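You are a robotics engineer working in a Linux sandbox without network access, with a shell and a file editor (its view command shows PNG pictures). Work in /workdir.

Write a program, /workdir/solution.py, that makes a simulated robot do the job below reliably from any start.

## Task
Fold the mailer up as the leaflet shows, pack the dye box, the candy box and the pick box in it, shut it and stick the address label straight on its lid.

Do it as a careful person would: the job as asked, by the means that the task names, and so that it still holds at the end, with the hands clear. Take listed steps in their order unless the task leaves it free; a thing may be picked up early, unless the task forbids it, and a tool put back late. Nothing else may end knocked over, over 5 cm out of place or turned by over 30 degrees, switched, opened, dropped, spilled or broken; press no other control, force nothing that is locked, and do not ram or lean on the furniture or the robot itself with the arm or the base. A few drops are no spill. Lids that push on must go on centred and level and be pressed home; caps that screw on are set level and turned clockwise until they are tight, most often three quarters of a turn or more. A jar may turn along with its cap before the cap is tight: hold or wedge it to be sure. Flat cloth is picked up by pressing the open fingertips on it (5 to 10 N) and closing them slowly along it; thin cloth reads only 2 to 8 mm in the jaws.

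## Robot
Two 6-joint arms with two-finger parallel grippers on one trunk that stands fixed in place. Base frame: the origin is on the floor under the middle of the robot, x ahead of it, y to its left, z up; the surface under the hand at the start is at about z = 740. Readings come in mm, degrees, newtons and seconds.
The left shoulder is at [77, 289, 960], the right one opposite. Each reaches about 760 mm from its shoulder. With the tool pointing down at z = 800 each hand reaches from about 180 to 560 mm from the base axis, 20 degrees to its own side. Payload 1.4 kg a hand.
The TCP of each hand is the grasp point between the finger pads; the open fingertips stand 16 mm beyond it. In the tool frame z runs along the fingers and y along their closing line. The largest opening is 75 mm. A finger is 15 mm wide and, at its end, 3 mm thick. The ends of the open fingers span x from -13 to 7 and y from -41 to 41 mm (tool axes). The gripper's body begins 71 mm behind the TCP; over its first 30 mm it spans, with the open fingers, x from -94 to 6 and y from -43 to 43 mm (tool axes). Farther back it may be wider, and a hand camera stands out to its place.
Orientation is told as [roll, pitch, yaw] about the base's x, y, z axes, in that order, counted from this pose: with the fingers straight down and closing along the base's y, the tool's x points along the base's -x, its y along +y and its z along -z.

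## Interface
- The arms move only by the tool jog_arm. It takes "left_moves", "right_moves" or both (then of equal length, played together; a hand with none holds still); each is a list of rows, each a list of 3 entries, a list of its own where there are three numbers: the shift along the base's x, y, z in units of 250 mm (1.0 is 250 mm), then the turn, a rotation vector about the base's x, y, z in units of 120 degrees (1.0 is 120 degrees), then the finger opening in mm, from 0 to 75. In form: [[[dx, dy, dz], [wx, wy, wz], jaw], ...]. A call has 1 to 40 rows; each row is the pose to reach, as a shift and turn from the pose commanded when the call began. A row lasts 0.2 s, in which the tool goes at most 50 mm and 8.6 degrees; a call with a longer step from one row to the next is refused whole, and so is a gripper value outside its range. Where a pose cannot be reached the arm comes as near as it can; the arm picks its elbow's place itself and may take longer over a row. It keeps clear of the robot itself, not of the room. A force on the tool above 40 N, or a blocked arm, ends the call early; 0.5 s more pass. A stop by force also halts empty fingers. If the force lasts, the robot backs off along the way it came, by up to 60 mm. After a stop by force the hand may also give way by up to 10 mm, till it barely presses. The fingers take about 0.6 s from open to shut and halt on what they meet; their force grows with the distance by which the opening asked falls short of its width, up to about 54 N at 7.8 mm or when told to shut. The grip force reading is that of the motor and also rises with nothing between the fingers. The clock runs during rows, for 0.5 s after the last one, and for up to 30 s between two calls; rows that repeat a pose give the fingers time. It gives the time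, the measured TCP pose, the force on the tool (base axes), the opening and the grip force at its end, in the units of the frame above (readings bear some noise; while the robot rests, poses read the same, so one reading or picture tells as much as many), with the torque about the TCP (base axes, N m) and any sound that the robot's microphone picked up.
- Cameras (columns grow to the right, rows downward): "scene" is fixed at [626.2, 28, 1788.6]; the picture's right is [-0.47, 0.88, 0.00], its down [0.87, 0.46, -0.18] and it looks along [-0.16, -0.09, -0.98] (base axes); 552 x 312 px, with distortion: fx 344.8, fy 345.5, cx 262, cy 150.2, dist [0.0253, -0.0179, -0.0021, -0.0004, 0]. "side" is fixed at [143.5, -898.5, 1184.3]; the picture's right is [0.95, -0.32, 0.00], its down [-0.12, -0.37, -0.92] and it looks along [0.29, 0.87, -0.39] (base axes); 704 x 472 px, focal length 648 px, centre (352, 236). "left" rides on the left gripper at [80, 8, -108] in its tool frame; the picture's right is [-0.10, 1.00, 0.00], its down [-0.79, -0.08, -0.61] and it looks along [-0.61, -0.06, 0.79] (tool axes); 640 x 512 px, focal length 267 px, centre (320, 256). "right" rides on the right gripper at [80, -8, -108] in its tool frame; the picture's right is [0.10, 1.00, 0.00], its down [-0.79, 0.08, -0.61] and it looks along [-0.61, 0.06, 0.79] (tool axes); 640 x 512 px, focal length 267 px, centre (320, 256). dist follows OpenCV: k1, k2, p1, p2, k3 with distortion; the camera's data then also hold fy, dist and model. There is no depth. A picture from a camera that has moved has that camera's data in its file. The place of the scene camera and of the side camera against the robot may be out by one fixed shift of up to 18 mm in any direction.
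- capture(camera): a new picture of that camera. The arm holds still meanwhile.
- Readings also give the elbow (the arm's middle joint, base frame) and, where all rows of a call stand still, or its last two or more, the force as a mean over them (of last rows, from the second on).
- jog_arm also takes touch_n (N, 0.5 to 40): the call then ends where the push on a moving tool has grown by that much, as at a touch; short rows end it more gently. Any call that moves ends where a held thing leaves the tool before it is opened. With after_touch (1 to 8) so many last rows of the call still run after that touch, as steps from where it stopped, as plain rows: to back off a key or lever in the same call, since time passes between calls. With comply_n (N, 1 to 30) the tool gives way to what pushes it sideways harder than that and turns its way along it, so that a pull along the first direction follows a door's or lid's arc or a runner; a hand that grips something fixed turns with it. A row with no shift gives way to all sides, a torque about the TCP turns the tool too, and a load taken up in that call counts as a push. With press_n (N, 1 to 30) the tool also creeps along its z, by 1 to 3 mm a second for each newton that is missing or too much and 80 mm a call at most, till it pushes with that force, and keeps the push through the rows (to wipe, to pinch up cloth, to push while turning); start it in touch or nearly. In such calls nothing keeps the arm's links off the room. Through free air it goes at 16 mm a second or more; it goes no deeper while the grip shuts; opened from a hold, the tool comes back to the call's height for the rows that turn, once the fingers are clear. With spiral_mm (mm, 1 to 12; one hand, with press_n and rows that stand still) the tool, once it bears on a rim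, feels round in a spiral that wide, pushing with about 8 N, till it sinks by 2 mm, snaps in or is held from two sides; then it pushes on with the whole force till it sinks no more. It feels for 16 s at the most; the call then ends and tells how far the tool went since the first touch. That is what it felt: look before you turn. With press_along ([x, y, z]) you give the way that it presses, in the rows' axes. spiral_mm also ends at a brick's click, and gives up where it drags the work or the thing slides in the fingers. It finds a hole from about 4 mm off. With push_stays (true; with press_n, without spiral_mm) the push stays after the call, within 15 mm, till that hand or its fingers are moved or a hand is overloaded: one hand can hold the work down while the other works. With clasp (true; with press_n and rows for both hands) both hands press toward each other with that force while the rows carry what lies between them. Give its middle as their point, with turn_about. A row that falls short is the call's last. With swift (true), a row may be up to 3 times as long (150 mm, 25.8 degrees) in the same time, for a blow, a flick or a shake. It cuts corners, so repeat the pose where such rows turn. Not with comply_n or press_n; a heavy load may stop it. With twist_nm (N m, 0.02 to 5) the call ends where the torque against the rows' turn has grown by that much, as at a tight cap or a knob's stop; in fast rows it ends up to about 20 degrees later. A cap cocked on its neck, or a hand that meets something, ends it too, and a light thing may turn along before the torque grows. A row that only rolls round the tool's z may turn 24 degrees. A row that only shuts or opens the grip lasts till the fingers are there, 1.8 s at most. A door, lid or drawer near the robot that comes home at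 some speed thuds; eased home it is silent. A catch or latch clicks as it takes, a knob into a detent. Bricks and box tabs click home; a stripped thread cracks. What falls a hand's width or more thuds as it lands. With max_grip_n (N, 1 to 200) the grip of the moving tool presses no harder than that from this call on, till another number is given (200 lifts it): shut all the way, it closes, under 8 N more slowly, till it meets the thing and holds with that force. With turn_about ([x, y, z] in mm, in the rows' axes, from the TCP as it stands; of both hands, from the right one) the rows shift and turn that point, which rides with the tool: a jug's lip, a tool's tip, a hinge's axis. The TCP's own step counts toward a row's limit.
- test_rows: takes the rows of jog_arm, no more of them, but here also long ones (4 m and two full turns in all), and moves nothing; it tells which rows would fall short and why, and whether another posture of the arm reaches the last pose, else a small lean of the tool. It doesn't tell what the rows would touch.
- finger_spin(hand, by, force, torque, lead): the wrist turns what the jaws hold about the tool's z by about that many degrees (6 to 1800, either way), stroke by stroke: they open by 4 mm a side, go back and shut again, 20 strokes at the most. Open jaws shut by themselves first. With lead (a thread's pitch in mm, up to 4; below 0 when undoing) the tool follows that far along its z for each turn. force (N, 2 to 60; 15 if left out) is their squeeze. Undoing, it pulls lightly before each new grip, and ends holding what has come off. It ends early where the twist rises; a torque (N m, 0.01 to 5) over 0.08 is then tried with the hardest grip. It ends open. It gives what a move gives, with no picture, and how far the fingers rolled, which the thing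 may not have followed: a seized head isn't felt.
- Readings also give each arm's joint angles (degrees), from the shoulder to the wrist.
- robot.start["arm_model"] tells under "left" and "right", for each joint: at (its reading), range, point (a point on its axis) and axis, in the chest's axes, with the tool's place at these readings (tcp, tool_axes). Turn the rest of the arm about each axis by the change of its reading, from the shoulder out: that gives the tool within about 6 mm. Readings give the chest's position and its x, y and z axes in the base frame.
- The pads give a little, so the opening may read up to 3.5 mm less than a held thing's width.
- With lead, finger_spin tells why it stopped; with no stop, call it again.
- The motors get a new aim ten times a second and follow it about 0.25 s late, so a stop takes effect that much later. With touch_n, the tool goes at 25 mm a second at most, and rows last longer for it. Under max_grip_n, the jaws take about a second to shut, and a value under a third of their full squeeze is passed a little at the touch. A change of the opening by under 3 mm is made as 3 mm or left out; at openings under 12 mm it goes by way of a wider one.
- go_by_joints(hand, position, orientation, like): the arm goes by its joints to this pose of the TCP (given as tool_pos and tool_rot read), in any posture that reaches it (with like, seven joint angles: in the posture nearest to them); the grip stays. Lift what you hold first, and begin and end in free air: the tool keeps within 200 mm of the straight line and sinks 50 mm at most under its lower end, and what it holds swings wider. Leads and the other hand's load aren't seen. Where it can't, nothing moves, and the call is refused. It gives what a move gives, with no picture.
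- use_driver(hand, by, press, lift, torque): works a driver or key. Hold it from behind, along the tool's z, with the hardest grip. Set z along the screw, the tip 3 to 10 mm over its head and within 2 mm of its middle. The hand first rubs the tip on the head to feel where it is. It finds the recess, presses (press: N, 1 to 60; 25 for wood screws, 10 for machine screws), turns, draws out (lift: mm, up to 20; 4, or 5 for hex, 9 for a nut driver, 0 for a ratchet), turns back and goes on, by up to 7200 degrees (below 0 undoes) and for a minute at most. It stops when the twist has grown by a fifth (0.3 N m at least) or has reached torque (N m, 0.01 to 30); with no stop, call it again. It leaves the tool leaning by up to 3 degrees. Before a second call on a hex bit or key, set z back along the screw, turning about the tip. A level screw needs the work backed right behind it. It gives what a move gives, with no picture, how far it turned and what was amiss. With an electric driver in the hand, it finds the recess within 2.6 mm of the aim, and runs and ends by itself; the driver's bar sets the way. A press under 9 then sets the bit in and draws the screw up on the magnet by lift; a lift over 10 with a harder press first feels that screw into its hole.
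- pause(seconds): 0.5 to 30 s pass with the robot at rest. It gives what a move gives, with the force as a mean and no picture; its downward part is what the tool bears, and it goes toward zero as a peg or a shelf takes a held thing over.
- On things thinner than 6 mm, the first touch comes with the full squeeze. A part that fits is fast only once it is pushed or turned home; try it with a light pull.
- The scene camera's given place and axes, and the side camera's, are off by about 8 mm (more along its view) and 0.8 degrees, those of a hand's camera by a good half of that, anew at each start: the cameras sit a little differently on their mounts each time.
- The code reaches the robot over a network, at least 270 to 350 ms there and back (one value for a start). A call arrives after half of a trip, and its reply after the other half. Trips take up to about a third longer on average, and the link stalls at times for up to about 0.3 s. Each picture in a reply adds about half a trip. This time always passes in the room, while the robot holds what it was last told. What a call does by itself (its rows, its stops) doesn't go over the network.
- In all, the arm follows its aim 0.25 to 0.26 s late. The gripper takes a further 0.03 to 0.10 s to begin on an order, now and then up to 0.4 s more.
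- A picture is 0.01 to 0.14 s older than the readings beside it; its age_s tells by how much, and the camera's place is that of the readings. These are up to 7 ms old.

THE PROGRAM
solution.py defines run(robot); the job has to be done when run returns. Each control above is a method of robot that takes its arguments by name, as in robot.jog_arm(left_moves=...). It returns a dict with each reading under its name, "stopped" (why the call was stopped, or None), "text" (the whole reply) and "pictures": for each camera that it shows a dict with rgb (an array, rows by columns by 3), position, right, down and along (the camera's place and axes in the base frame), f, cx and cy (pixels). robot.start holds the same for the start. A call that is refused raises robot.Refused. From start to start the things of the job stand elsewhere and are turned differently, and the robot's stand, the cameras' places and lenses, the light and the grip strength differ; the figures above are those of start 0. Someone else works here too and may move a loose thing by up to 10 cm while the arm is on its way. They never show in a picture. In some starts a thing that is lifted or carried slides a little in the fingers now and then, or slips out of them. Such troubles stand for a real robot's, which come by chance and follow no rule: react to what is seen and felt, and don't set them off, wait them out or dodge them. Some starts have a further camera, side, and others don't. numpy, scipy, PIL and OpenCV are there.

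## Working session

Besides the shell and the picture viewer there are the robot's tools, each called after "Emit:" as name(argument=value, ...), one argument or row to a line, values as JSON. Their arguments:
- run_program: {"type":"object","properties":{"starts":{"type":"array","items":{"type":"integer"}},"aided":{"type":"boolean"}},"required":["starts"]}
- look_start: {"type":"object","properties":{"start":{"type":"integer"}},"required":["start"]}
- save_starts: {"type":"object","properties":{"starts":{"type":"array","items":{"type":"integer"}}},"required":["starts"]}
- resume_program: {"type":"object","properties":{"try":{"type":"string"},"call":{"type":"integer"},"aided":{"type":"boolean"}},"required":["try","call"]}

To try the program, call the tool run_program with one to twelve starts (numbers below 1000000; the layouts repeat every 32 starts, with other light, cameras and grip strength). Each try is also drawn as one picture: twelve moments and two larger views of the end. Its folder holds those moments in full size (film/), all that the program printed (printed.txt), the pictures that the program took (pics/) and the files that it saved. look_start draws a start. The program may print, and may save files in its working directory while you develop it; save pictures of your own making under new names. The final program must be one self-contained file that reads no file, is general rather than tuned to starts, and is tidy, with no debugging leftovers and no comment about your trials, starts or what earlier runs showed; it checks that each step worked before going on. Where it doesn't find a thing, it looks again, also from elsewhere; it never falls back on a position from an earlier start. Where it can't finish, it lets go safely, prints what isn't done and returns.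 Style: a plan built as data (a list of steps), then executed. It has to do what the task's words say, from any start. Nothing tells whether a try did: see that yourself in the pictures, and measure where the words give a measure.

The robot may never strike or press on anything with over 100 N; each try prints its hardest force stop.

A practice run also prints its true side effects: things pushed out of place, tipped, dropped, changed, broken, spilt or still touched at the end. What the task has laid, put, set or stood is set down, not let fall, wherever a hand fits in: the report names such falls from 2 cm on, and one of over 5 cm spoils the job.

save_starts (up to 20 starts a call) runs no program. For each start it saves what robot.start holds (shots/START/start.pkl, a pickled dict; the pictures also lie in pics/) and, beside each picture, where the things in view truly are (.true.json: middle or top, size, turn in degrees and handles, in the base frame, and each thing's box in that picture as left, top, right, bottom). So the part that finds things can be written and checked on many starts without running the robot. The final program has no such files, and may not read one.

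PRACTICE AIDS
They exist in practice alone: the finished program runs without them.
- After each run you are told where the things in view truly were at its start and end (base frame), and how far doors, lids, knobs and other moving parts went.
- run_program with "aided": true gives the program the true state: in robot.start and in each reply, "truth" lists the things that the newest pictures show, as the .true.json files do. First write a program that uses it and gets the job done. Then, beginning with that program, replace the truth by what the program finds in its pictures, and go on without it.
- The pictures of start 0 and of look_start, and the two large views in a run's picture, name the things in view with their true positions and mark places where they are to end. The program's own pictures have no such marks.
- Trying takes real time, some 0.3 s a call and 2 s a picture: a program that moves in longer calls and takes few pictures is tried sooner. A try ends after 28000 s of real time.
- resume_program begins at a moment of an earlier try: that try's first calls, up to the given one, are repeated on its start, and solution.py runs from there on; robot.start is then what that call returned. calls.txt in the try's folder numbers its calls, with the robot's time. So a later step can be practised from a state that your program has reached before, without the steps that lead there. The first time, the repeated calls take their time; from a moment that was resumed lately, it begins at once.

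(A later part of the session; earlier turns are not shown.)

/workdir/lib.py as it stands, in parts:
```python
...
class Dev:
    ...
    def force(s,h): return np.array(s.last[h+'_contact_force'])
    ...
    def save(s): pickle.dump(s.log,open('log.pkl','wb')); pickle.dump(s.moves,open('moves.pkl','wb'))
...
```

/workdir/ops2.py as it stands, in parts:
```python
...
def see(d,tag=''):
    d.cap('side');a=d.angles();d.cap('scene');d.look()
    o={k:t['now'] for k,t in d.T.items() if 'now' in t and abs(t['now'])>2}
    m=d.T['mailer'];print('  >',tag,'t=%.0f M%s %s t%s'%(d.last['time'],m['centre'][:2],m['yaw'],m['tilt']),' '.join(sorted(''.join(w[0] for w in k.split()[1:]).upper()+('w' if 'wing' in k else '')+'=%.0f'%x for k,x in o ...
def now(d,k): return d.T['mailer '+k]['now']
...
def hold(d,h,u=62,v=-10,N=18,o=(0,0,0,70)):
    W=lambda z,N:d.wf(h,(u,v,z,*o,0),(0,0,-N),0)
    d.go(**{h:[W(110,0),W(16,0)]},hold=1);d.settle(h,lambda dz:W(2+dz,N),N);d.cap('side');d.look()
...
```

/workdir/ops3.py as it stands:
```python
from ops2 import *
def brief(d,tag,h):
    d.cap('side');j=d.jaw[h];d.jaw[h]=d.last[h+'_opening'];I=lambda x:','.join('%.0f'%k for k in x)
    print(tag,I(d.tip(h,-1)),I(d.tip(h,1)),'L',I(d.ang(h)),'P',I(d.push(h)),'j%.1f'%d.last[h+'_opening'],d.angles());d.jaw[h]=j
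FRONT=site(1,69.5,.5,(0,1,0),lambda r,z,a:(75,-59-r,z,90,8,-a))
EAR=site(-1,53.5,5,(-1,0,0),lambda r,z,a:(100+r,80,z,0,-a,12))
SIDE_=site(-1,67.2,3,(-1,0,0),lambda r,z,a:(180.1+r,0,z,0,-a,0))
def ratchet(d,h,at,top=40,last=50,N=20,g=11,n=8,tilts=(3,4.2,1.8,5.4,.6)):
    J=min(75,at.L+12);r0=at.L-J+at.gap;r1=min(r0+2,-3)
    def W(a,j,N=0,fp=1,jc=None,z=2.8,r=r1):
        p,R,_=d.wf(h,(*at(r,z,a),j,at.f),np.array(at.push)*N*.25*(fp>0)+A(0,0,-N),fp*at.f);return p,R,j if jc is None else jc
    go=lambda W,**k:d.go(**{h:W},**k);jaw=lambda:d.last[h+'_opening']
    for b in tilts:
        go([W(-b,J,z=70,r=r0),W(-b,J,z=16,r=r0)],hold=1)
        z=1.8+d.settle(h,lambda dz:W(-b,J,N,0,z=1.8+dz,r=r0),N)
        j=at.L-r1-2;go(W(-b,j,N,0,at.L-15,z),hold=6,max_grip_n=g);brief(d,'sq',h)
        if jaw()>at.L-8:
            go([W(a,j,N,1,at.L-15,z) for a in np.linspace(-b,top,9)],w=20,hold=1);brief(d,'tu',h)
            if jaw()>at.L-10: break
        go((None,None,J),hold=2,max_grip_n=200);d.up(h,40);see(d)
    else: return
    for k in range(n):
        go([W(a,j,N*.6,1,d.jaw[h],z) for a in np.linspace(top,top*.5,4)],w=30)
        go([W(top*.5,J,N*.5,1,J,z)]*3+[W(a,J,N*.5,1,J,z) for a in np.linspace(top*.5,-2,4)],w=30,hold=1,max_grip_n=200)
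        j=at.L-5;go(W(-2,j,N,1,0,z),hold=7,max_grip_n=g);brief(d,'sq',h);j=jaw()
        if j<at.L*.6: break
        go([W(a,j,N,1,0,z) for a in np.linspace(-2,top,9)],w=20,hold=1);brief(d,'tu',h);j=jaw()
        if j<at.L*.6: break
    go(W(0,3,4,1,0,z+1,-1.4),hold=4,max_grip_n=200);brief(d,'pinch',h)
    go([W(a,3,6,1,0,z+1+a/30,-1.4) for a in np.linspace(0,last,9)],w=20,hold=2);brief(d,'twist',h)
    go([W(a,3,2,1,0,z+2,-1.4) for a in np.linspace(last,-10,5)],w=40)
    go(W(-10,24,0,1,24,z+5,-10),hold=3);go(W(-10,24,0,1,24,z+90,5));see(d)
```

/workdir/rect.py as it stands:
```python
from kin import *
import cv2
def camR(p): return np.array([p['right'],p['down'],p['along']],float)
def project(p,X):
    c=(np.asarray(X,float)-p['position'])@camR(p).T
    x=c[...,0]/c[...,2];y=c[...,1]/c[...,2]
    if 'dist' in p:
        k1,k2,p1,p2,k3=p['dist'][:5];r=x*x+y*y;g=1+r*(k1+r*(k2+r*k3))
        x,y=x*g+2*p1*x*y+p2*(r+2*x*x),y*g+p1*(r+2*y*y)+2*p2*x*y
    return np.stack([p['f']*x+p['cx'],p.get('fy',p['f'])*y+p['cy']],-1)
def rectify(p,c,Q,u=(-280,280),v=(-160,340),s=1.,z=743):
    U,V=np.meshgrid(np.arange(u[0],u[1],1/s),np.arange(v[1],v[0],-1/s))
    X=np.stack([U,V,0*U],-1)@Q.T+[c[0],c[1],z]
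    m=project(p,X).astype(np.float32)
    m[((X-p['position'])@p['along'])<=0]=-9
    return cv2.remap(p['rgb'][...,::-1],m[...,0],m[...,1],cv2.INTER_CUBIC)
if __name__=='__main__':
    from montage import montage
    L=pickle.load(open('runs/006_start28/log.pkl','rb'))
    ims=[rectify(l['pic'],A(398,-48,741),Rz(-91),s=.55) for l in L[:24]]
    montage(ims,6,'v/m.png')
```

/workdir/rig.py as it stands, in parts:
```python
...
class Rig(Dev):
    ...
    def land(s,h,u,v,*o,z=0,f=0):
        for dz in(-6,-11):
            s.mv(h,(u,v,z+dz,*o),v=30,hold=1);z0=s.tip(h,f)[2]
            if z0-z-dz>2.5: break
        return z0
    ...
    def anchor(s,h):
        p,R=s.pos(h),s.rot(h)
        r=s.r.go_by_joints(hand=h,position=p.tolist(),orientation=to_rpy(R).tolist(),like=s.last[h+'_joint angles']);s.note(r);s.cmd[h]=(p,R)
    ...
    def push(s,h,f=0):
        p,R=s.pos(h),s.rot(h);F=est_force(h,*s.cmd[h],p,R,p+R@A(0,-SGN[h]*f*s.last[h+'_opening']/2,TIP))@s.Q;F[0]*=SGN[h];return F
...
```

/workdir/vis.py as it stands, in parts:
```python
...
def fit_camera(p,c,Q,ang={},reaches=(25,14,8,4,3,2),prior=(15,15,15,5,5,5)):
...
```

Emit:
resume_program(
  try="036_start28",
  call=28,
  aided=true,
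)

```text
start 28: the program ran to its end; ended at 253 s after 109 calls; force stops 1, the hardest at 42 N; side effects: none; picture: runs/053_start28/film.png
truly, at the start (base frame, mm): mailer middle [398.0, -48.0, 741.0], turned -91.0 degrees; dye box middle [297.0, 176.0, 748.0], turned -103.0 degrees; mailer inside top [402.0, -48.0, 743.0], turned -91.0 degrees; candy box middle [419.0, 259.0, 748.0], turned -114.0 degrees; pick box middle [312.0, -389.0, 748.0], turned 175.0 degrees; address label middle [557.0, -285.0, 815.0], turned -121.0 degrees; mailer left front ear middle [308.0, 79.0, 741.0], turned to -0.0 degrees (shut 90.0, open 0.0); mailer right front ear middle [303.0, -173.0, 741.0], turned to -0.0 degrees (shut 90.0, open 0.0); mailer right outer wall middle [396.0, -187.0, 741.0], turned to -0.0 degrees (shut 90.0, open 0.0); mailer right wall top middle [395.0, -225.0, 741.0], turned to 0.0 degrees (shut 90.0, open 0.0); mailer left wall top middle [401.0, 128.0, 741.0], turned to 0.0 degrees (shut 90.0, open 0.0); mailer left outer wall middle [400.0, 90.0, 741.0], turned to -0.0 degrees (shut 90.0, open 0.0); mailer right inner wall middle [395.0, -263.0, 741.0], turned to 0.0 degrees (shut 90.0, open 0.0); mailer left inner wall middle [402.0, 166.0, 741.0], turned to 0.0 degrees (shut 90.0, open 0.0); mailer right back ear middle [489.0, -176.0, 741.0], turned to 0.0 degrees (shut 90.0, open 0.0); mailer front wall middle [304.0, -47.0, 741.0], turned to 0.0 degrees (shut 90.0, open 0.0)
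truly, at the end (base frame, mm): mailer middle [374.0, 29.0, 742.0], turned -88.0 degrees; dye box middle [243.0, 259.0, 748.0], turned -89.0 degrees; mailer inside top [378.0, 30.0, 743.0], turned -88.0 degrees; candy box middle [512.0, 267.0, 748.0], turned -1.0 degrees; pick box middle [312.0, -389.0, 748.0], turned 175.0 degrees; address label middle [557.0, -285.0, 815.0], turned -121.0 degrees; mailer right inner wall middle [380.0, -159.0, 776.0], turned to 70.5 degrees (shut 90.0, open 0.0); mailer right wall top middle [380.0, -147.0, 743.0], turned to 5.5 degrees (shut 90.0, open 0.0); mailer right outer wall middle [378.0, -109.0, 742.0], turned to 0.6 degrees (shut 90.0, open 0.0); mailer right front ear middle [306.0, -99.0, 773.0], turned to -0.8 degrees (shut 90.0, open 0.0); mailer right back ear middle [470.0, -86.0, 760.0], turned to 44.4 degrees (shut 90.0, open 0.0); mailer left wall top middle [368.0, 206.0, 742.0], turned to 0.0 degrees (shut 90.0, open 0.0); mailer left inner wall middle [367.0, 244.0, 742.0], turned to -0.0 degrees (shut 90.0, open 0.0); mailer left outer wall middle [370.0, 168.0, 742.0], turned to 0.0 degrees (shut 90.0, open 0.0); mailer left front ear middle [298.0, 154.0, 773.0], turned to -0.0 degrees (shut 90.0, open 0.0); mailer left back ear middle [463.0, 159.0, 742.0], turned to 0.3 degrees (shut 90.0, open 0.0)
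truly, parts that move: mailer left front ear turns from 90 (shut) to 0 (open) degrees: -0 at the start, -0 to -0 on the way, -0 at the end; mailer right front ear turns from 90 (shut) to 0 (open) degrees: -0 at the start, -0.9 to 0.2 on the way, -0.8 at the end; mailer right outer wall turns from 90 (shut) to 0 (open) degrees: -0 at the start, -1 to 1.3 on the way, 0.6 at the end; mailer right wall top turns from 90 (shut) to 0 (open) degrees: 0 at the start, -1.9 to 17.4 on the way, 5.5 at the end; mailer left wall top turns from 90 (shut) to 0 (open) degrees: 0 at the start, -0.1 to 0 on the way, 0 at the end; mailer left outer wall turns from 90 (shut) to 0 (open) degrees: -0 at the start, -0 to 0.1 on the way, 0 at the end; mailer right inner wall turns from 90 (shut) to 0 (open) degrees: 0 at the start, -0.5 to 123.3 on the way, 70.5 at the end; mailer left inner wall turns from 90 (shut) to 0 (open) degrees: 0 at the start, -0.2 to 0 on the way, -0 at the end
 L 6,-40 P -3,5,-17 j52.8 M[395  -6 742] y-92.0 t0 FW=75 RBE=1
sq 80,-110,0 80,-62,2 L 7,3 P -2,1,-15 j48.1 M[391  -6 742] y-93.0 t0 FW=45 RBE=1
tu 89,-60,13 89,-55,9 L 4,-35 P -4,-3,-17 j6.4 M[393  -7 746] y-89.0 t4 BW=4 FW=114 RBE=1 ROW=1
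pinch 84,-66,5 84,-64,5 L 6,-1 P -3,4,-6 j2.0 M[385  -9 744] y-92.0 t1 FW=91 RBE=1 ROW=1
twist 83,-52,9 83,-50,7 L 6,-41 P -1,-8,-7 j2.3 M[402  -3 746] y-92.0 t3 BW=3 FW=124 RBE=1 ROW=1
   ! None ['right hand out of reach, approached as far as the arm can: row 1 (row 1: joint 4 at its end (1 is at the shoulder); short by 6.0 mm and 2.0 degrees)']
  >  t=135 M[387.0, -3.0] -91.0 t0 FW=69
sq 91,68,-7 154,70,-9 L 1,9 P -2,5,-12 j62.6 M[387  -3 742] y-91.0 t0 RBE=1 RFE=-1 RLWw=1
tu 90,70,-2 137,71,34 L -37,13 P -4,10,-25 j58.9 M[388  -3 742] y-91.0 t0 RBE=48 RFE=-1 RLWw=1
sq 94,67,-7 152,69,-6 L -1,9 P -6,7,-15 j58.0 M[390  -3 742] y-93.0 t0 RBE=24 RFE=-1 RLWw=1
tu 94,70,-1 135,70,31 L -38,13 P -5,10,-23 j52.2 M[390  -3 742] y-93.0 t0 RBE=68 RFE=-1 RLWw=1
sq 97,70,-6 127,70,-7 L 1,10 P -3,5,-12 j29.6 M[390  -3 742] y-93.0 t0 RBE=69 RFE=-1 RLWw=1
pinch 97,72,-1 99,72,-1 L -1,11 P -4,5,-8 j2.9 M[385  -6 742] y-90.0 t0 FW=69 RBE=94 RFE=-1 RLWw=1
twist 94,78,0 96,78,1 L -36,14 P -7,12,-16 j2.0 M[390  -6 742] y-88.0 t0 BW=3 FW=69 RBE=125 RFE=-1 RLWw=1
  >  t=185 M[385.0, -2.0] -90.0 t0 FW=69 RBE=68
sq 176,-10,-8 249,-9,-8 L -0,-2 P -3,5,-16 j72.8 M[385  -2 742] y-90.0 t0 RBE=68 RFE=-1
tu 182,-9,-0 218,-8,39 L -48,-3 P -6,7,-22 j52.8 M[369  15 741] y-85.0 t0 RBE=28 RFE=-1
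  >  t=206 M[379.0, 40.0] -87.0 t0 FW=69 RBE=44
sq 174,-11,-8 248,-10,-10 L 1,-2 P -3,5,-17 j73.4 M[379  40 742] y-87.0 t0 RBE=44 RFE=-1 RWT=1
tu 175,-10,-2 220,-8,48 L -48,-2 P -1,6,-28 j67.6 M[378  40 742] y-87.0 t0 RBE=44 RFE=-1 RIW=53 RWT=1
sq 182,-15,-7 223,-14,-8 L 1,-3 P -2,7,-15 j41.8 M[376  36 742] y-87.0 t0 RBE=44 RFE=-1 RIW=57 RWT=2
tu 179,-11,0 181,-11,2 L -45,-3 P -4,7,-19 j2.6 M[376  35 742] y-87.0 t0 FW=68 RBE=44 RFE=-1 RIW=122 RWT=13
pinch 191,-16,-0 193,-16,-0 L -6,-3 P -9,8,-17 j2.0 M[372  24 742] y-88.0 t0 RBE=44 RFE=-1 RIW=99 RWT=-2
   ! stopped in row 19 (right hand): the force on the tool passed its limit at 42 N (the readin ['right hand out of reach, approached as far as the arm can: row 19 (row 19: joint 4 at its end (1 is at the shoulder); short by 3.0 mm and 2.0 degrees)']
twist 179,11,4 180,11,5 L -50,5 P 0,0,0 j2.0 M[371  34 742] y-78.0 t0 FW=68 RBE=43 RFE=-1 RIW=123 RWT=17
  >  t=252 M[374.0, 29.0] -88.0 t0 FW=68 RBE=44 RIW=70 RWT=6
```

```bash
cd /workdir; python - <<'E'
s=open('ops3.py').read()
s=s.replace("(180.1+r,0,z,0,-a,0)","(180.1+r,-10,z,0,-a,5)").replace("(100+r,80,z,0,-a,12)","(100+r,88,z,0,-a,10)")
a=s.index("    go(W(0,3,4,1,0,z+1,-1.4)")
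s=s[:a]+'''    go(W(0,3,8,1,0,z+1,-1.4),hold=4,max_grip_n=200);brief(d,'pinch',h)
    go([W(a,3,0,1,0,z+1,-1.4) for a in np.linspace(0,last,9)],w=12,hold=3,press_n=N*.6,press_along=[0,0,-1]);brief(d,'twist',h)
    go([W(a,3,2,1,0,z+2,-1.4) for a in np.linspace(last,-10,5)],w=40)
    go(W(-10,24,0,1,24,z+5,-10),hold=3);go(W(-5,24,0,1,24,z+90,5));see(d)
def front_ear(d,h,top=125):
    a0=now(d,'front wall');v0=-59-42*cs(a0)[0]
    W=[(100+r*cs(a)[0],v0+r*cs(a)[1],36,y,8) for a,r,y in((-50,55,-30),(-10,40,-30),(30,40,-20),(60,40,-10),(90,40,0),(top-10,40,15),(top+8,40,30))]
    d.mv(h,(*W[0][:2],110,*W[0][3:]),W[0]);d.mv(h,*W[1:],v=50,hold=3);brief(d,'ear over',h)
    d.mv(h,W[4],(W[3][0]+15,*W[3][1:]),(W[3][0]+15,W[3][1],120,0),v=80,hold=1);see(d)
def side_up(d,h,top=100):
    sd=h+' ';t=now(d,sd+'wall top');i=now(d,sd+'inner wall')+t
    E=A(173.3,1.4)+6.8*cs(t)+18*cs(i)
    d.mv(h,(E[0]+100*cs(i)[0],-10,110,0,90-i,5,40),(E[0],-10,E[1],0,90-i,5,40),hold=1);d.go(**{h:(None,None,0)},hold=4);brief(d,'pinch',h)
    def P(a,l):
        p=A(103.3,1.4)+70*cs(a)+24*cs(90-l);return (p[0],-10,p[1],0,l,5,0)
    d.mv(h,*[P(a,(90-i)+(-40-90+i)*min(1,a/60)) for a in np.linspace(0,top,11)],v=50,hold=3);brief(d,'top',h)
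    d.mv(h,P(75,-40),P(55,-38),v=50);brief(d,'back',h)
    p=P(55,-38);d.mv(h,(*p[:6],30),hold=3);d.mv(h,(p[0]-40,-10,p[2]+55,0,-35,5,30),(p[0]-20,-10,p[2]+90,0,0,5,30));see(d)
'''
s=s.replace("def brief(d,tag,h):\n    d.cap('side');","def brief(d,tag,h):\n    d.cap('side')\n    if tag in('sq','tu') and QUIET: return\n    ").replace("from ops2 import *","from ops2 import *\nQUIET=True")
open('ops3.py','w').write(s)
E
cat > solution.py <<'E'
import sys; sys.path.insert(0,'/workdir')
from ops3 import *
def run(robot):
    d=Rig(robot);see(d);d.anchor('right');d.anchor('left')
    d.mv('left',(230,0,150));h='right';d.mv(h,(75,-60,130,90));see(d)
    ratchet(d,h,FRONT,last=48)
    d.mv(h,(100,0,130,45),(200,0,130));ratchet(d,h,SIDE_,top=42,last=45,N=16,g=9)
    d.mv(h,(130,80,130,0,0,12));ratchet(d,h,EAR,top=35,last=35,N=14,g=7)
    d.mv(h,(230,0,160));h='left'
    ratchet(d,h,SIDE_,top=42,last=45,N=16,g=9)
    d.mv(h,(130,80,130,0,0,12));ratchet(d,h,EAR,top=35,last=35,N=14,g=7)
    d.mv(h,(100,0,130));hold(d,'left',25,10,o=(0,15,0,70));front_ear(d,'right');side_up(d,'right');d.up('left',120)
E
```

```text
(no output)
```

Emit:
resume_program(
  try="036_start28",
  call=28,
  aided=true,
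)

```text
start 28: the program crashed; ended at 320 s after 141 calls; force stops 11, the hardest at 45 N; side effects: pk box right back ear is still touched; picture: runs/054_start28/film.png
truly, at the start (base frame, mm): mailer middle [398.0, -48.0, 741.0], turned -91.0 degrees; dye box middle [297.0, 176.0, 748.0], turned -103.0 degrees; mailer inside top [402.0, -48.0, 743.0], turned -91.0 degrees; candy box middle [419.0, 259.0, 748.0], turned -114.0 degrees; pick box middle [312.0, -389.0, 748.0], turned 175.0 degrees; address label middle [557.0, -285.0, 815.0], turned -121.0 degrees; mailer left front ear middle [308.0, 79.0, 741.0], turned to -0.0 degrees (shut 90.0, open 0.0); mailer right front ear middle [303.0, -173.0, 741.0], turned to -0.0 degrees (shut 90.0, open 0.0); mailer right outer wall middle [396.0, -187.0, 741.0], turned to -0.0 degrees (shut 90.0, open 0.0); mailer right wall top middle [395.0, -225.0, 741.0], turned to 0.0 degrees (shut 90.0, open 0.0); mailer left wall top middle [401.0, 128.0, 741.0], turned to 0.0 degrees (shut 90.0, open 0.0); mailer left outer wall middle [400.0, 90.0, 741.0], turned to -0.0 degrees (shut 90.0, open 0.0); mailer right inner wall middle [395.0, -263.0, 741.0], turned to 0.0 degrees (shut 90.0, open 0.0); mailer left inner wall middle [402.0, 166.0, 741.0], turned to 0.0 degrees (shut 90.0, open 0.0); mailer right back ear middle [489.0, -176.0, 741.0], turned to 0.0 degrees (shut 90.0, open 0.0); mailer front wall middle [304.0, -47.0, 741.0], turned to 0.0 degrees (shut 90.0, open 0.0)
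truly, at the end (base frame, mm): mailer middle [408.0, 32.0, 742.0], turned -93.0 degrees; dye box middle [284.0, 262.0, 748.0], turned -90.0 degrees; mailer inside top [412.0, 32.0, 743.0], turned -93.0 degrees; candy box middle [522.0, 282.0, 748.0], turned -17.0 degrees; pick box middle [312.0, -389.0, 748.0], turned 175.0 degrees; address label middle [557.0, -285.0, 815.0], turned -121.0 degrees; mailer right back ear middle [495.0, -99.0, 741.0], turned to -0.0 degrees (shut 90.0, open 0.0); mailer right outer wall middle [401.0, -106.0, 742.0], turned to 0.1 degrees (shut 90.0, open 0.0); mailer right wall top middle [400.0, -145.0, 742.0], turned to -1.0 degrees (shut 90.0, open 0.0); mailer back wall middle [502.0, 27.0, 742.0], turned to 0.1 degrees (shut 90.0, open 0.0); mailer right inner wall middle [398.0, -181.0, 751.0], turned to 16.5 degrees (shut 90.0, open 0.0); mailer right lid wing middle [589.0, -95.0, 742.0], turned to 0.7 degrees (shut 90.0, open 0.0); mailer right front ear middle [332.0, -91.0, 773.0], turned to -0.1 degrees (shut 90.0, open 0.0); mailer left front ear middle [344.0, 162.0, 773.0], turned to 0.0 degrees (shut 90.0, open 0.0); mailer lid middle [594.0, 23.0, 742.0], turned to -0.0 degrees (shut 90.0, open 0.0); mailer left wall top middle [417.0, 209.0, 742.0], turned to 0.0 degrees (shut 90.0, open 0.0)
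truly, parts that move: mailer left front ear turns from 90 (shut) to 0 (open) degrees: -0 at the start, -0 to -0 on the way, 0 at the end; mailer right front ear turns from 90 (shut) to 0 (open) degrees: -0 at the start, -0.1 to 0.1 on the way, -0.1 at the end; mailer right outer wall turns from 90 (shut) to 0 (open) degrees: -0 at the start, -2.6 to 1 on the way, 0.1 at the end; mailer right wall top turns from 90 (shut) to 0 (open) degrees: 0 at the start, -6.5 to 2 on the way, -1 at the end; mailer left wall top turns from 90 (shut) to 0 (open) degrees: 0 at the start, 0 to 0.1 on the way, 0 at the end; mailer left outer wall turns from 90 (shut) to 0 (open) degrees: -0 at the start, -0 to 0.6 on the way, 0.5 at the end; mailer right inner wall turns from 90 (shut) to 0 (open) degrees: 0 at the start, 0 to 55.6 on the way, 16.5 at the end; mailer left inner wall turns from 90 (shut) to 0 (open) degrees: 0 at the start, 0 to 0 on the way, 0 at the end
ow 2 (row 2: joint 4 at its end (1 is at the shoulder); short by 10.0 mm and 0.0 degrees)']
  >  t=285 M[393.0, 20.0] -92.0 t0 FW=72 RBE=5 RIW=16
unreachable right [473.1 -91.9 771.6]
   ! None ['right hand out of reach, approached as far as the arm can: row 17 (row 17: joint 4 at its end (1 is at the shoulder); short by 4.0 mm and 2.0 degrees)']
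unreachable right [473.1 -91.9 771.6]
   ! None ['right hand out of reach, approached as far as the arm can: row 1 (row 1: joint 4 at its end (1 is at the shoulder); short by 6.0 mm and 2.0 degrees)']
unreachable right [473.  -92.6 772.1]
pinch 130,63,-1 130,63,-1 L -4,7 P -7,2,-3 j0.0 M[399  14 742] y-96.0 t0 RIW=16 RLWw=1 RWT=-1
unreachable right [475.  -75.8 758.4]
unreachable right [475.  -74.7 757.9]
unreachable right [475.1 -73.6 757.4]
   ! None ['right hand out of reach, approached as far as the arm can: row 18 (row 18: joint 4 at its end (1 is at the shoulder); short by 1.0 mm and 2.0 degrees)']
Traceback (most recent call last):
  File "solution.py", line 8, in run
    d.mv(h,(130,80,130,0,0,12));ratchet(d,h,EAR,top=35,last=35,N=14,g=7)
                                ~~~~~~~^^^^^^^^^^^^^^^^^^^^^^^^^^^^^^^^^
  File "/workdir/ops3.py", line 33, in ratchet
    go([W(a,3,0,1,0,z+1,-1.4) for a in np.linspace(0,last,9)],w=12,hold=3,press_n=N*.6,press_along=[0,0,-1]);brief(d,'twist',h)
                                                                                                             ~~~~~^^^^^^^^^^^^^
  File "/workdir/ops3.py", line 7, in brief
    print(tag,I(d.tip(h,-1)),I(d.tip(h,1)),'L',I(d.ang(h)),'P',I(d.push(h)),'j%.1f'%d.last[h+'_opening'],d.angles());d.jaw[h]=j
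                                                                 ~~~~~~^^^
  File "/workdir/rig.py", line 48, in push
    p,R=s.pos(h),s.rot(h);F=est_force(h,*s.cmd[h],p,R,p+R@A(0,-SGN[h]*f*s.last[h+'_opening']/2,TIP))@s.Q;F[0]*=SGN[h];return F
                            ~~~~~~~~~^^^^^^^^^^^^^^^^^^^^^^^^^^^^^^^^^^^^^^^^^^^^^^^^^^^^^^^^^^^^^^^
  File "/workdir/kin.py", line 57, in est_force
    q=ik(h,p,R);tau=np.radians(ik(h,pc,Rc)-q)*KP;_,_,P,Ax=fk(h,q,True);J=np.cross(Ax,(at-P)/1000);w=1/A(1,1,1,.15,.1,.1)
                               ~~~~~~~~~~~^~
TypeError: unsupported operand type(s) for -: 'NoneType' and 'float'
```

```bash
cd /workdir; cut -c1-170 runs/054_start28/printed.txt | head -30; sed -n 55,100p runs/054_start28/calls.txt | cut -c1-150
```

```text
  >  t=55 M[392.0, -4.0] -92.0 t0 
  >  t=63 M[392.0, -4.0] -92.0 t0 
pinch 86,-66,4 86,-64,4 L 6,-1 P -4,4,-8 j2.0 M[385 -11 742] y-91.0 t0 FW=91 RBE=1 ROW=1
   ! None ['right hand out of reach, approached as far as the arm can: row 24 (row 24: joint 4 at its end (1 is at the shoulder); short by 1.0 mm and 2.0 degrees)']
twist 81,-60,6 81,-58,4 L 8,-43 P -1,-7,-12 j2.3 M[399  -5 743] y-95.0 t2 BW=2 FW=127 RBE=1
   ! None ['right hand out of reach, approached as far as the arm can: row 1 (row 1: joint 4 at its end (1 is at the shoulder); short by 11.0 mm and 4.0 degrees)']
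  >  t=137 M[394.0, -4.0] -92.0 t0 FW=72
   ! stopped in row 2 (right hand): the force on the tool passed its limit at 42 N (the reading []
   ! stopped in row 7 (right hand): the force on the tool passed its limit at 42 N (the reading []
   ! stopped in row 3 (right hand): the force on the tool passed its limit at 42 N (the reading []
   ! stopped in row 4 (right hand): the force on the tool passed its limit at 41 N (the reading []
   ! stopped in row 3 (right hand): the force on the tool passed its limit at 41 N (the reading []
   ! stopped in row 3 (right hand): the force on the tool passed its limit at 41 N (the reading []
   ! stopped in row 3 (right hand): the force on the tool passed its limit at 44 N (the reading []
   ! stopped in row 4 (right hand): the force on the tool passed its limit at 45 N (the reading []
   ! stopped in row 3 (right hand): the force on the tool passed its limit at 40 N (the reading []
   ! stopped in row 3 (right hand): the force on the tool passed its limit at 40 N (the reading []
   ! stopped in row 3 (right hand): the force on the tool passed its limit at 41 N (the reading []
pinch 199,-21,-3 199,-21,-3 L -4,3 P -9,5,-19 j0.0 M[385  16 743] y-93.0 t1 RIW=8 ROW=-3 RWT=-6
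twist 190,-20,1 190,-20,1 L -48,5 P -7,5,-3 j0.0 M[387  25 743] y-93.0 t1 RIW=7 ROW=-2 RWT=-5
  >  t=265 M[386.0, 23.0] -93.0 t0 FW=72 RIW=16
unreachable right [464.1 -90.3 765.7]
   ! None ['right hand out of reach, approached as far as the arm can: row 16 (row 16: joint 4 at its end (1 is at the shoulder); short by 7.0 mm and 3.0 degrees)']
   ! None ['right hand out of reach, approached as far as the arm can: row 2 (row 2: joint 4 at its end (1 is at the shoulder); short by 10.0 mm and 0.0 degrees)']
  >  t=285 M[393.0, 20.0] -92.0 t0 FW=72 RBE=5 RIW=16
unreachable right [473.1 -91.9 771.6]
   ! None ['right hand out of reach, approached as far as the arm can: row 17 (row 17: joint 4 at its end (1 is at the shoulder); short by 4.0 mm and 2.0 degrees)']
unreachable right [473.1 -91.9 771.6]
   ! None ['right hand out of reach, approached as far as the arm can: row 1 (row 1: joint 4 at its end (1 is at the shoulder); short by 6.0 mm and 2.0 degrees)']
unreachable right [473.  -92.6 772.1]
55 107.6 s capture
56 110.1 s jog_arm
57 113.1 s jog_arm
58 115.7 s jog_arm
59 116.1 s capture
60 121.2 s jog_arm
61 121.5 s capture
62 124.3 s jog_arm
63 124.7 s capture
64 130.4 s jog_arm
65 130.8 s capture
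66 132.0 s jog_arm
67 135.1 s jog_arm
68 136.7 s jog_arm
69 137.0 s capture
70 137.5 s capture
71 140.9 s jog_arm
72 142.7 s jog_arm
73 144.5 s jog_arm
74 145.8 s jog_arm
75 147.0 s jog_arm
76 148.3 s jog_arm
77 150.6 s jog_arm
78 150.9 s capture
79 156.2 s jog_arm
80 156.5 s capture
81 158.9 s jog_arm
82 161.9 s jog_arm
83 163.2 s jog_arm
84 163.6 s capture
85 168.2 s jog_arm
86 168.5 s capture
87 170.8 s jog_arm
88 173.9 s jog_arm
89 176.3 s jog_arm
90 176.6 s capture
91 181.2 s jog_arm
92 181.5 s capture
93 183.9 s jog_arm
94 186.9 s jog_arm
95 188.5 s jog_arm
96 188.8 s capture
97 193.4 s jog_arm
98 193.8 s capture
99 196.2 s jog_arm
100 199.2 s jog_arm
```

```bash
cd /workdir; cat > solution.py <<'E'
import sys; sys.path.insert(0,'/workdir')
from ops3 import *
def run(robot):
    d=Rig(robot);see(d);d.anchor('right');d.anchor('left')
    d.mv('left',(230,0,200));h='right';d.mv(h,(75,-60,130,90));see(d);d.log=[]
    def cap(tag):
        d.cap(h);d.log[-1].update(cmd=d.cmd[h],tag=tag,tip=d.tip(h),P=d.push(h))
    for a in((200,-100,0,0,0),(200,-100,60,0,0),(200,-100,90,0,-30),(200,-100,0,-35,0),(200,90,60,0,0),(200,90,90,15,25),(290,0,80,0,0),(290,0,30,-30,0),(290,0,30,30,10)):
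        u,v=a[:2];o=a[2:]
        d.mv(h,(u,v,140,*o,0),hold=1);cap('high');d.mv(h,(u,v,15,*o,0),hold=1);cap('hover');s=''
        z=d.land(h,u,v,*o,0)
        for N in(3,10,18,26,10):
            d.go(**{h:d.wf(h,(u,v,z-N/8,*o,0,0),(0,0,-N))},v=20,hold=2);cap(N);s+=' %.0f/%.0f:%.1f'%(-d.push(h)[2],d.force(h)[2],d.tip(h)[2])
        print(a,s);d.mv(h,(u,v,15,*o,0),hold=1);cap('after');d.mv(h,(u,v,80,*o,0))
    d.save()
E
```

```text
(no output)
```

Emit:
resume_program(
  try="036_start28",
  call=28,
  aided=true,
)

```text
start 28: the program ran to its end; ended at 257 s after 170 calls; force stops 0; side effects: none; picture: runs/055_start28/film.png
truly, at the start (base frame, mm): mailer middle [398.0, -48.0, 741.0], turned -91.0 degrees; dye box middle [297.0, 176.0, 748.0], turned -103.0 degrees; mailer inside top [402.0, -48.0, 743.0], turned -91.0 degrees; candy box middle [419.0, 259.0, 748.0], turned -114.0 degrees; pick box middle [312.0, -389.0, 748.0], turned 175.0 degrees; address label middle [557.0, -285.0, 815.0], turned -121.0 degrees; mailer left front ear middle [308.0, 79.0, 741.0], turned to -0.0 degrees (shut 90.0, open 0.0); mailer right front ear middle [303.0, -173.0, 741.0], turned to -0.0 degrees (shut 90.0, open 0.0); mailer right outer wall middle [396.0, -187.0, 741.0], turned to -0.0 degrees (shut 90.0, open 0.0); mailer right wall top middle [395.0, -225.0, 741.0], turned to 0.0 degrees (shut 90.0, open 0.0); mailer left wall top middle [401.0, 128.0, 741.0], turned to 0.0 degrees (shut 90.0, open 0.0); mailer left outer wall middle [400.0, 90.0, 741.0], turned to -0.0 degrees (shut 90.0, open 0.0); mailer right inner wall middle [395.0, -263.0, 741.0], turned to 0.0 degrees (shut 90.0, open 0.0); mailer left inner wall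 middle [402.0, 166.0, 741.0], turned to 0.0 degrees (shut 90.0, open 0.0); mailer right back ear middle [489.0, -176.0, 741.0], turned to 0.0 degrees (shut 90.0, open 0.0); mailer front wall middle [304.0, -47.0, 741.0], turned to 0.0 degrees (shut 90.0, open 0.0)
truly, at the end (base frame, mm): mailer middle [392.0, -4.0, 741.0], turned -92.0 degrees; dye box middle [284.0, 262.0, 748.0], turned -90.0 degrees; mailer inside top [396.0, -5.0, 743.0], turned -92.0 degrees; candy box middle [512.0, 267.0, 748.0], turned -1.0 degrees; pick box middle [312.0, -389.0, 748.0], turned 175.0 degrees; address label middle [557.0, -285.0, 815.0], turned -121.0 degrees; mailer right inner wall middle [383.0, -219.0, 742.0], turned to 0.0 degrees (shut 90.0, open 0.0); mailer right wall top middle [385.0, -181.0, 742.0], turned to 0.0 degrees (shut 90.0, open 0.0); mailer right outer wall middle [386.0, -143.0, 742.0], turned to 0.0 degrees (shut 90.0, open 0.0); mailer right front ear middle [294.0, -127.0, 742.0], turned to 0.0 degrees (shut 90.0, open 0.0); mailer right back ear middle [479.0, -134.0, 742.0], turned to 0.0 degrees (shut 90.0, open 0.0); mailer left inner wall middle [401.0, 210.0, 742.0], turned to -0.0 degrees (shut 90.0, open 0.0); label feeder middle [587.0, -303.0, 777.0], turned -121.0 degrees; mailer left wall top middle [399.0, 172.0, 742.0], turned to 0.0 degrees (shut 90.0, open 0.0); fresh egg middle [390.0, 356.0, 772.0], turned -90.0 degrees; mailer left outer wall middle [398.0, 134.0, 742.0], turned to 0.0 degrees (shut 90.0, open 0.0)
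truly, parts that move: mailer left front ear turns from 90 (shut) to 0 (open) degrees: -0 at the start, -0 to -0 on the way, 0 at the end; mailer right front ear turns from 90 (shut) to 0 (open) degrees: -0 at the start, -0 to -0 on the way, 0 at the end; mailer right outer wall turns from 90 (shut) to 0 (open) degrees: -0 at the start, -0 to -0 on the way, 0 at the end; mailer right wall top turns from 90 (shut) to 0 (open) degrees: 0 at the start, 0 to 0 on the way, 0 at the end; mailer left wall top turns from 90 (shut) to 0 (open) degrees: 0 at the start, 0 to 0 on the way, 0 at the end; mailer left outer wall turns from 90 (shut) to 0 (open) degrees: -0 at the start, -0 to -0 on the way, 0 at the end; mailer right inner wall turns from 90 (shut) to 0 (open) degrees: 0 at the start, 0 to 0 on the way, 0 at the end; mailer left inner wall turns from 90 (shut) to 0 (open) degrees: 0 at the start, 0 to 0 on the way, -0 at the end
  >  t=55 M[392.0, -4.0] -92.0 t0 
  >  t=63 M[392.0, -4.0] -92.0 t0 
(200, -100, 0, 0, 0)  7/6:-1.7 16/14:-2.2 25/22:-3.0 33/30:-4.1 17/16:-2.1
(200, -100, 60, 0, 0)  8/7:-0.9 15/16:-1.6 24/24:-2.4 31/30:-3.9 16/16:-1.5
(200, -100, 90, 0, -30)  4/2:-0.4 12/7:-1.0 20/14:-2.5 28/20:-3.2 11/7:-1.2
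(200, -100, 0, -35, 0)  6/1:0.8 13/8:-0.2 21/14:-1.6 31/20:-2.3 13/8:0.0
(200, 90, 60, 0, 0)  4/2:-3.5 11/13:-4.3 18/20:-5.8 26/26:-7.8 10/10:-4.5
(200, 90, 90, 15, 25)  9/10:-0.3 18/18:-1.4 21/29:-4.1 24/32:-7.9 17/17:-1.4
(290, 0, 80, 0, 0)  7/7:-2.4 15/12:-3.2 23/22:-4.2 27/28:-6.8 14/12:-3.5
(290, 0, 30, -30, 0)  3/2:1.1 9/8:-0.5 18/16:-2.0 26/24:-3.2 10/8:-0.7
(290, 0, 30, 30, 10)  1/1:-0.6 7/9:-1.8 17/19:-3.0 25/25:-3.9 7/7:-1.8
```

```bash
cd /workdir; cat > v/t.py <<'E'
import sys; sys.path.insert(0,'/workdir')
from vis import *
L=pickle.load(open('runs/055_start28/log.pkl','rb'));c,Q=A(392,-4.3,741.4),Rz(-92);O=[]
for l in L:
    p=l['pic'];q,x,H,r,m=fit_camera(p,c,Q);h=l['cam']
    t=np.array(l['read'][h+'_tool_pos'])+16*rpy(l['read'][h+'_tool_rot'])[:,2];s=p['position']+rv(x[3:])@(t-p['position'])+x[:3]-t
    O.append((h,l['read'],p,q,x,H,l['cmd'],l['tag'],len(r),np.median(abs(r))))
    print(l['tag'],x,len(r),'%.2f'%np.median(abs(r)),'tip',s,np.sqrt(np.diag(np.linalg.inv(H))))
pickle.dump(O,open('v/fits2.pkl','wb'))
E
python v/t.py | head -40
```

```text
high [-4.8  1.1  8.6 -0.2  0.1 -0.6] 211 0.20 tip [-5.  -0.3  8.3] [0.6 0.8 0.8 0.1 0.1 0.1]
hover [-2.6 -0.8  8.9 -0.1  0.2 -0.6] 139 0.17 tip [-3.  -2.   8.6] [0.3 0.4 0.5 0.1 0.1 0.1]
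3 [-1.9 -0.9  8.6 -0.2  0.2 -0.6] 125 0.20 tip [-2.3 -2.1  8.3] [0.3 0.4 0.5 0.1 0.1 0.1]
10 [-1.7 -1.   8.9 -0.   0.1 -0.6] 124 0.19 tip [-1.9 -2.   8.7] [0.3 0.4 0.5 0.1 0.1 0.1]
18 [-1.1 -0.5  9.5  0.1  0.  -0.6] 126 0.21 tip [-1.1 -1.2  9.5] [0.3 0.4 0.5 0.1 0.1 0.1]
26 [ 0.5 -0.1 10.2  0.4 -0.3 -0.7] 126 0.18 tip [ 1.3 -0.3 10.7] [0.3 0.4 0.5 0.1 0.1 0.1]
10 [-1.9 -1.1  9.1 -0.   0.2 -0.6] 123 0.19 tip [-2.2 -2.   8.8] [0.3 0.4 0.5 0.1 0.1 0.1]
after [-2.2 -1.2  8.2 -0.1  0.2 -0.7] 135 0.17 tip [-2.5 -2.4  7.9] [0.3 0.4 0.5 0.1 0.1 0.1]
high [-1.  -8.   8.4 -0.1  0.9 -1. ] 221 0.24 tip [-1.7 -9.   7.6] [0.5 0.8 1.  0.2 0.1 0.1]
hover [ 0.8 -9.2  8.8  0.1  1.1 -0.6] 182 0.24 tip [-0.6 -9.3  8.3] [0.3 0.4 0.6 0.1 0.1 0.1]
3 [ 0.9 -9.3  8.6 -0.   0.9 -0.7] 166 0.25 tip [-0.2 -9.8  8. ] [0.3 0.3 0.5 0.1 0.1 0.1]
10 [ 1.2 -9.   9.3 -0.1  0.8 -0.7] 167 0.22 tip [ 0.3 -9.8  8.6] [0.3 0.3 0.5 0.1 0.1 0.1]
18 [ 2.3 -8.6  9.7 -0.1  0.5 -0.7] 164 0.25 tip [ 2.1 -9.2  9.3] [0.4 0.3 0.5 0.1 0.1 0.1]
26 [ 3.2 -7.5 10.9  0.   0.2 -0.6] 162 0.21 tip [ 3.4 -7.8 10.8] [0.4 0.3 0.5 0.1 0.1 0.1]
10 [ 1.2 -8.8  9.4 -0.1  0.8 -0.6] 152 0.22 tip [ 0.2 -9.5  8.7] [0.4 0.4 0.6 0.1 0.1 0.1]
after [ 0.8 -9.6  8.5  0.2  1.1 -0.8] 169 0.23 tip [-0.4 -9.7  8.1] [0.4 0.5 0.6 0.1 0.1 0.1]
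high [ 8.6 -8.2  7.8 -0.5  1.  -0.8] 162 0.25 tip [ 8.  -8.2  8.2] [1.  0.6 0.7 0.1 0.2 0. ]
hover [ 8.9 -8.9  8.3 -0.6  0.7 -0.7] 45 0.24 tip [ 8.8 -9.1  8.2] [1.6 0.4 1.8 0.3 0.8 0.2]
3 [ 4.9 -6.6  2.5 -0.7 -0.5 -1.1] 18 0.13 tip [ 7.3 -6.7  0.9] [ 79.2 114.4  78.4  67.8  31.2  17. ]
10 [ 5.1 -7.1  2.3 -0.7 -0.3 -1.3] 17 0.14 tip [ 7.4 -7.   0.9] [ 99.3 131.5  82.1  77.2  41.8  19.8]
18 [ 3.9 -6.8  2.4 -0.6 -0.  -1.3] 18 0.16 tip [ 5.8 -6.5  1.4] [111.3 137.8  80.6  81.6  47.8  22. ]
26 [ 4.5 -6.5  1.7 -0.6 -0.1 -1.3] 19 0.20 tip [ 6.5 -6.2  0.7] [102.5 128.   78.1  77.5  43.9  21. ]
10 [ 4.9 -6.7  0.9 -0.6 -0.1 -1.2] 17 0.17 tip [ 6.8 -6.4 -0.1] [112.8 138.3  81.1  81.8  49.1  22.2]
after [  8.7 -10.2   6.7  -0.5   0.8  -1. ] 40 0.26 tip [  8.8 -10.    6.9] [1.7 0.4 2.  0.3 1.  0.2]
high [-2.2  5.5  4.8 -0.4 -0.6 -0.9] 145 0.21 tip [-2.1  3.4  6.2] [0.6 0.8 1.  0.2 0.2 0.1]
hover [-0.6  3.4  8.9  0.3  0.1 -0.8] 38 0.15 tip [-1.6  2.8  8.5] [3.  2.2 2.8 0.9 1.3 0.3]
3 [-2.3  2.4  9.4  0.6 -0.2 -0.6] 31 0.11 tip [-2.6  2.7  9. ] [4.6 3.7 2.6 1.7 2.  0.4]
10 [-3.1  1.3  9.6  0.8 -0.5 -0.4] 31 0.13 tip [-2.5  2.2  9.5] [4.3 3.6 2.6 1.6 1.8 0.4]
18 [-3.2  0.7 11.3  0.5 -0.3 -0.3] 33 0.14 tip [-3.   1.2 11.1] [4.3 3.6 2.5 1.7 1.9 0.4]
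26 [-2.2  1.  11.1  0.  -0.2 -0.2] 31 0.09 tip [-2.1  0.7 11.4] [4.5 3.7 2.6 1.7 2.  0.4]
10 [-2.2  2.2  9.9  0.3 -0.  -0.5] 30 0.13 tip [-2.7  2.1  9.6] [5.  4.  2.7 1.9 2.2 0.4]
after [-1.1  3.5  8.7  0.2  0.2 -0.9] 35 0.11 tip [-2.5  2.6  8.2] [5.7 4.4 2.7 1.9 2.3 0.4]
high [-0.6 -5.4  7.7  0.5  1.2 -0.7] 282 0.28 tip [-2.2 -4.9  7.5] [0.7 0.4 0.5 0.1 0.1 0.1]
hover [ 0.  -5.8  7.7  0.4  1.3 -0.7] 171 0.24 tip [-1.9 -5.3  7.4] [0.4 0.2 0.3 0.  0.1 0. ]
3 [-0.3 -6.8  7.9  0.3  1.2 -0.9] 139 0.18 tip [-1.8 -6.7  7.6] [0.3 0.2 0.2 0.  0.1 0.1]
10 [-0.1 -7.8  8.9  0.3  1.1 -1. ] 131 0.17 tip [-1.1 -7.9  8.6] [0.3 0.2 0.2 0.  0.1 0.1]
18 [ 0.3 -7.3 10.3  0.2  0.9 -1. ] 138 0.21 tip [-0.4 -7.4 10. ] [0.3 0.2 0.2 0.  0.1 0.1]
26 [ 2.  -7.4 12.   0.3  0.5 -1. ] 139 0.18 tip [ 2.3 -7.4 12.1] [0.3 0.2 0.2 0.  0.1 0.1]
10 [-0.  -7.2  8.9  0.3  1.1 -0.9] 137 0.18 tip [-1.1 -7.3  8.6] [0.3 0.2 0.2 0.  0.1 0.1]
after [ 0.  -7.6  6.3  0.4  1.3 -1. ] 164 0.26 tip [-1.5 -7.3  5.9] [0.3 0.2 0.3 0.  0.1 0.1]
```

```bash
cd /workdir; cat > solution.py <<'E'
import sys; sys.path.insert(0,'/workdir')
from ops3 import *
def run(robot):
    d=Rig(robot);see(d);d.anchor('right');d.anchor('left')
    d.mv('left',(230,0,200));h='right';d.mv(h,(75,-60,130,90));see(d);d.log=[]
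    for a in((200,0,0,0,0,0),(200,0,0,0,0,70),(130,90,0,0,10,0),(130,90,0,0,10,50),(200,0,0,-40,0,0)):
        u,v=a[:2];o=a[2:]
        d.mv(h,(u,v,60,*o),(u,v,18,*o),hold=1);s='%.1f'%d.tip(h)[2]
        for N in(3,10,18,24,10):
            d.go(**{h:d.wf(h,(u,v,2-N/8,*o,0),(0,0,-N))},v=20,hold=2);s+=' %.0f/%.0f:%.1f'%(-d.push(h)[2],d.force(h)[2],d.tip(h)[2])
        print(a,s,d.pos(h),d.last['right_joint angles']);d.mv(h,(u,v,80,*o))
E
sed -n 72,76p runs/053_start28/calls.txt; ls runs/053_start28 runs/053_start28/film
```

```text
72 141.1 s jog_arm
73 142.9 s jog_arm
74 144.1 s jog_arm
75 145.4 s jog_arm
76 146.6 s jog_arm
runs/053_start28:
calls.txt
film
film.png
pics
printed.txt
solution.py

runs/053_start28/film:
00_54s.png
01_63s.png
02_76s.png
03_87s.png
04_107s.png
05_121s.png
06_143s.png
07_164s.png
08_186s.png
09_207s.png
10_246s.png
11_253s.png
```

Emit:
resume_program(
  try="036_start28",
  call=28,
  aided=true,
)

```text
start 28: the program ran to its end; ended at 129 s after 43 calls; force stops 0; side effects: none; picture: runs/056_start28/film.png
truly, at the start (base frame, mm): mailer middle [398.0, -48.0, 741.0], turned -91.0 degrees; dye box middle [297.0, 176.0, 748.0], turned -103.0 degrees; mailer inside top [402.0, -48.0, 743.0], turned -91.0 degrees; candy box middle [419.0, 259.0, 748.0], turned -114.0 degrees; pick box middle [312.0, -389.0, 748.0], turned 175.0 degrees; address label middle [557.0, -285.0, 815.0], turned -121.0 degrees; mailer left front ear middle [308.0, 79.0, 741.0], turned to -0.0 degrees (shut 90.0, open 0.0); mailer right front ear middle [303.0, -173.0, 741.0], turned to -0.0 degrees (shut 90.0, open 0.0); mailer right outer wall middle [396.0, -187.0, 741.0], turned to -0.0 degrees (shut 90.0, open 0.0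); mailer right wall top middle [395.0, -225.0, 741.0], turned to 0.0 degrees (shut 90.0, open 0.0); mailer left wall top middle [401.0, 128.0, 741.0], turned to 0.0 degrees (shut 90.0, open 0.0); mailer left outer wall middle [400.0, 90.0, 741.0], turned to -0.0 degrees (shut 90.0, open 0.0); mailer right inner wall middle [395.0, -263.0, 741.0], turned to 0.0 degrees (shut 90.0, open 0.0); mailer left inner wall middle [402.0, 166.0, 741.0], turned to 0.0 degrees (shut 90.0, open 0.0); mailer right back ear middle [489.0, -176.0, 741.0], turned to 0.0 degrees (shut 90.0, open 0.0); mailer front wall middle [304.0, -47.0, 741.0], turned to 0.0 degrees (shut 90.0, open 0.0)
truly, at the end (base frame, mm): mailer middle [392.0, -4.0, 742.0], turned -92.0 degrees; dye box middle [284.0, 262.0, 748.0], turned -90.0 degrees; mailer inside top [396.0, -4.0, 743.0], turned -92.0 degrees; candy box middle [512.0, 267.0, 748.0], turned -1.0 degrees; pick box middle [312.0, -389.0, 748.0], turned 175.0 degrees; address label middle [557.0, -285.0, 815.0], turned -121.0 degrees; mailer right wall top middle [385.0, -181.0, 742.0], turned to -0.3 degrees (shut 90.0, open 0.0); mailer right inner wall middle [383.0, -219.0, 742.0], turned to 0.3 degrees (shut 90.0, open 0.0); mailer right outer wall middle [386.0, -143.0, 742.0], turned to 0.0 degrees (shut 90.0, open 0.0); mailer right back ear middle [479.0, -134.0, 742.0], turned to -0.0 degrees (shut 90.0, open 0.0); mailer right front ear middle [294.0, -127.0, 742.0], turned to -0.0 degrees (shut 90.0, open 0.0); mailer left inner wall middle [401.0, 210.0, 742.0], turned to -0.0 degrees (shut 90.0, open 0.0); mailer right lid wing middle [573.0, -130.0, 742.0], turned to 0.0 degrees (shut 90.0, open 0.0); mailer left wall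 top middle [399.0, 173.0, 742.0], turned to -0.0 degrees (shut 90.0, open 0.0); mailer back wall middle [486.0, -8.0, 742.0], turned to -0.0 degrees (shut 90.0, open 0.0); mailer front wall middle [298.0, 0.0, 742.0], turned to 0.0 degrees (shut 90.0, open 0.0)
truly, parts that move: mailer left front ear turns from 90 (shut) to 0 (open) degrees: -0 at the start, -0 to -0 on the way, 0 at the end; mailer right front ear turns from 90 (shut) to 0 (open) degrees: -0 at the start, -0 to -0 on the way, -0 at the end; mailer right outer wall turns from 90 (shut) to 0 (open) degrees: -0 at the start, -0 to -0 on the way, 0 at the end; mailer right wall top turns from 90 (shut) to 0 (open) degrees: 0 at the start, -0.4 to 0.1 on the way, -0.3 at the end; mailer left wall top turns from 90 (shut) to 0 (open) degrees: 0 at the start, 0 to 0 on the way, -0 at the end; mailer left outer wall turns from 90 (shut) to 0 (open) degrees: -0 at the start, -0 to -0 on the way, 0 at the end; mailer right inner wall turns from 90 (shut) to 0 (open) degrees: 0 at the start, -0.1 to 0.4 on the way, 0.3 at the end; mailer left inner wall turns from 90 (shut) to 0 (open) degrees: 0 at the start, 0 to 0 on the way, -0 at the end
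  >  t=55 M[392.0, -4.0] -92.0 t0 
  >  t=63 M[392.0, -4.0] -92.0 t0 
(200, 0, 0, 0, 0, 0) 20.4 3/2:1.6 7/8:-0.6 16/16:-1.2 23/22:-2.1 7/9:-0.6 [ 384.5 -202.   757.9] [15.0, 39.2, 0.0, 105.6, 34.3, 90.2, 15.1]
(200, 0, 0, 0, 0, 70) 17.8 3/1:1.4 7/10:-0.7 16/17:-1.4 21/24:-2.4 8/9:-0.6 [ 384.8 -202.5  757.9] [14.8, 39.4, 0.0, 105.3, 34.6, 90.1, 15.2]
(130, 90, 0, 0, 10, 0) 22.4 2/1:1.3 8/8:-0.3 15/20:-1.6 19/24:-3.7 8/9:-0.3 [ 472.2 -132.3  759.4] [21.2, 50.8, 0.0, 82.1, 37.4, 93.1, 21.4]
(130, 90, 0, 0, 10, 50) 22.5 3/1:2.7 8/8:0.3 15/17:-1.3 20/24:-3.3 8/10:-0.1 [ 471.5 -133.5  759.6] [21.2, 50.7, 0.0, 82.3, 37.4, 93.3, 21.5]
(200, 0, 0, -40, 0, 0) 20.5 5/4:2.6 11/10:1.1 19/15:-0.7 25/21:-1.6 11/8:1.0 [ 383.8 -189.3  755.3] [30.0, 59.5, 0.0, 78.2, 65.2, 122.5, 38.3]
```

```bash
cd /workdir; cat > solution.py <<'E'
import sys; sys.path.insert(0,'/workdir')
from ops3 import *
def run(robot):
    d=Rig(robot);see(d);d.anchor('right');d.anchor('left');h='right'
    d.mv(h,(100,0,130,45),(200,0,130))
    for a in((200,0,0,0,0,0),(130,90,0,0,10,50)):
        u,v=a[:2];o=a[2:]
        d.mv(h,(u,v,60,*o),(u,v,18,*o),hold=1);s='%.1f'%d.tip(h)[2]
        for N in(3,10,18,24,10):
            d.go(**{h:d.wf(h,(u,v,2-N/8,*o,0),(0,0,-N))},v=20,hold=2);s+=' %.0f/%.0f:%.1f'%(-d.push(h)[2],d.force(h)[2],d.tip(h)[2])
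        print(a,s,d.pos(h),d.last['right_joint angles']);d.mv(h,(u,v,80,*o))
    at=SIDE_;J=75;N=16;r=-5
    for z in(16,5,3,1,-1):
        p,R,_=d.wf(h,(*at(r,z,-3),J,at.f),A(0,0,-N*(z<10)),0);d.go(right=(p,R,J),v=30,hold=1);brief(d,'z%d'%z,h);print(d.force(h),d.pos(h))
    d.go(right=(p,R,50),v=30,hold=5,max_grip_n=9);brief(d,'s',h);print(d.force(h),d.pos(h))
E
```

```text
(no output)
```

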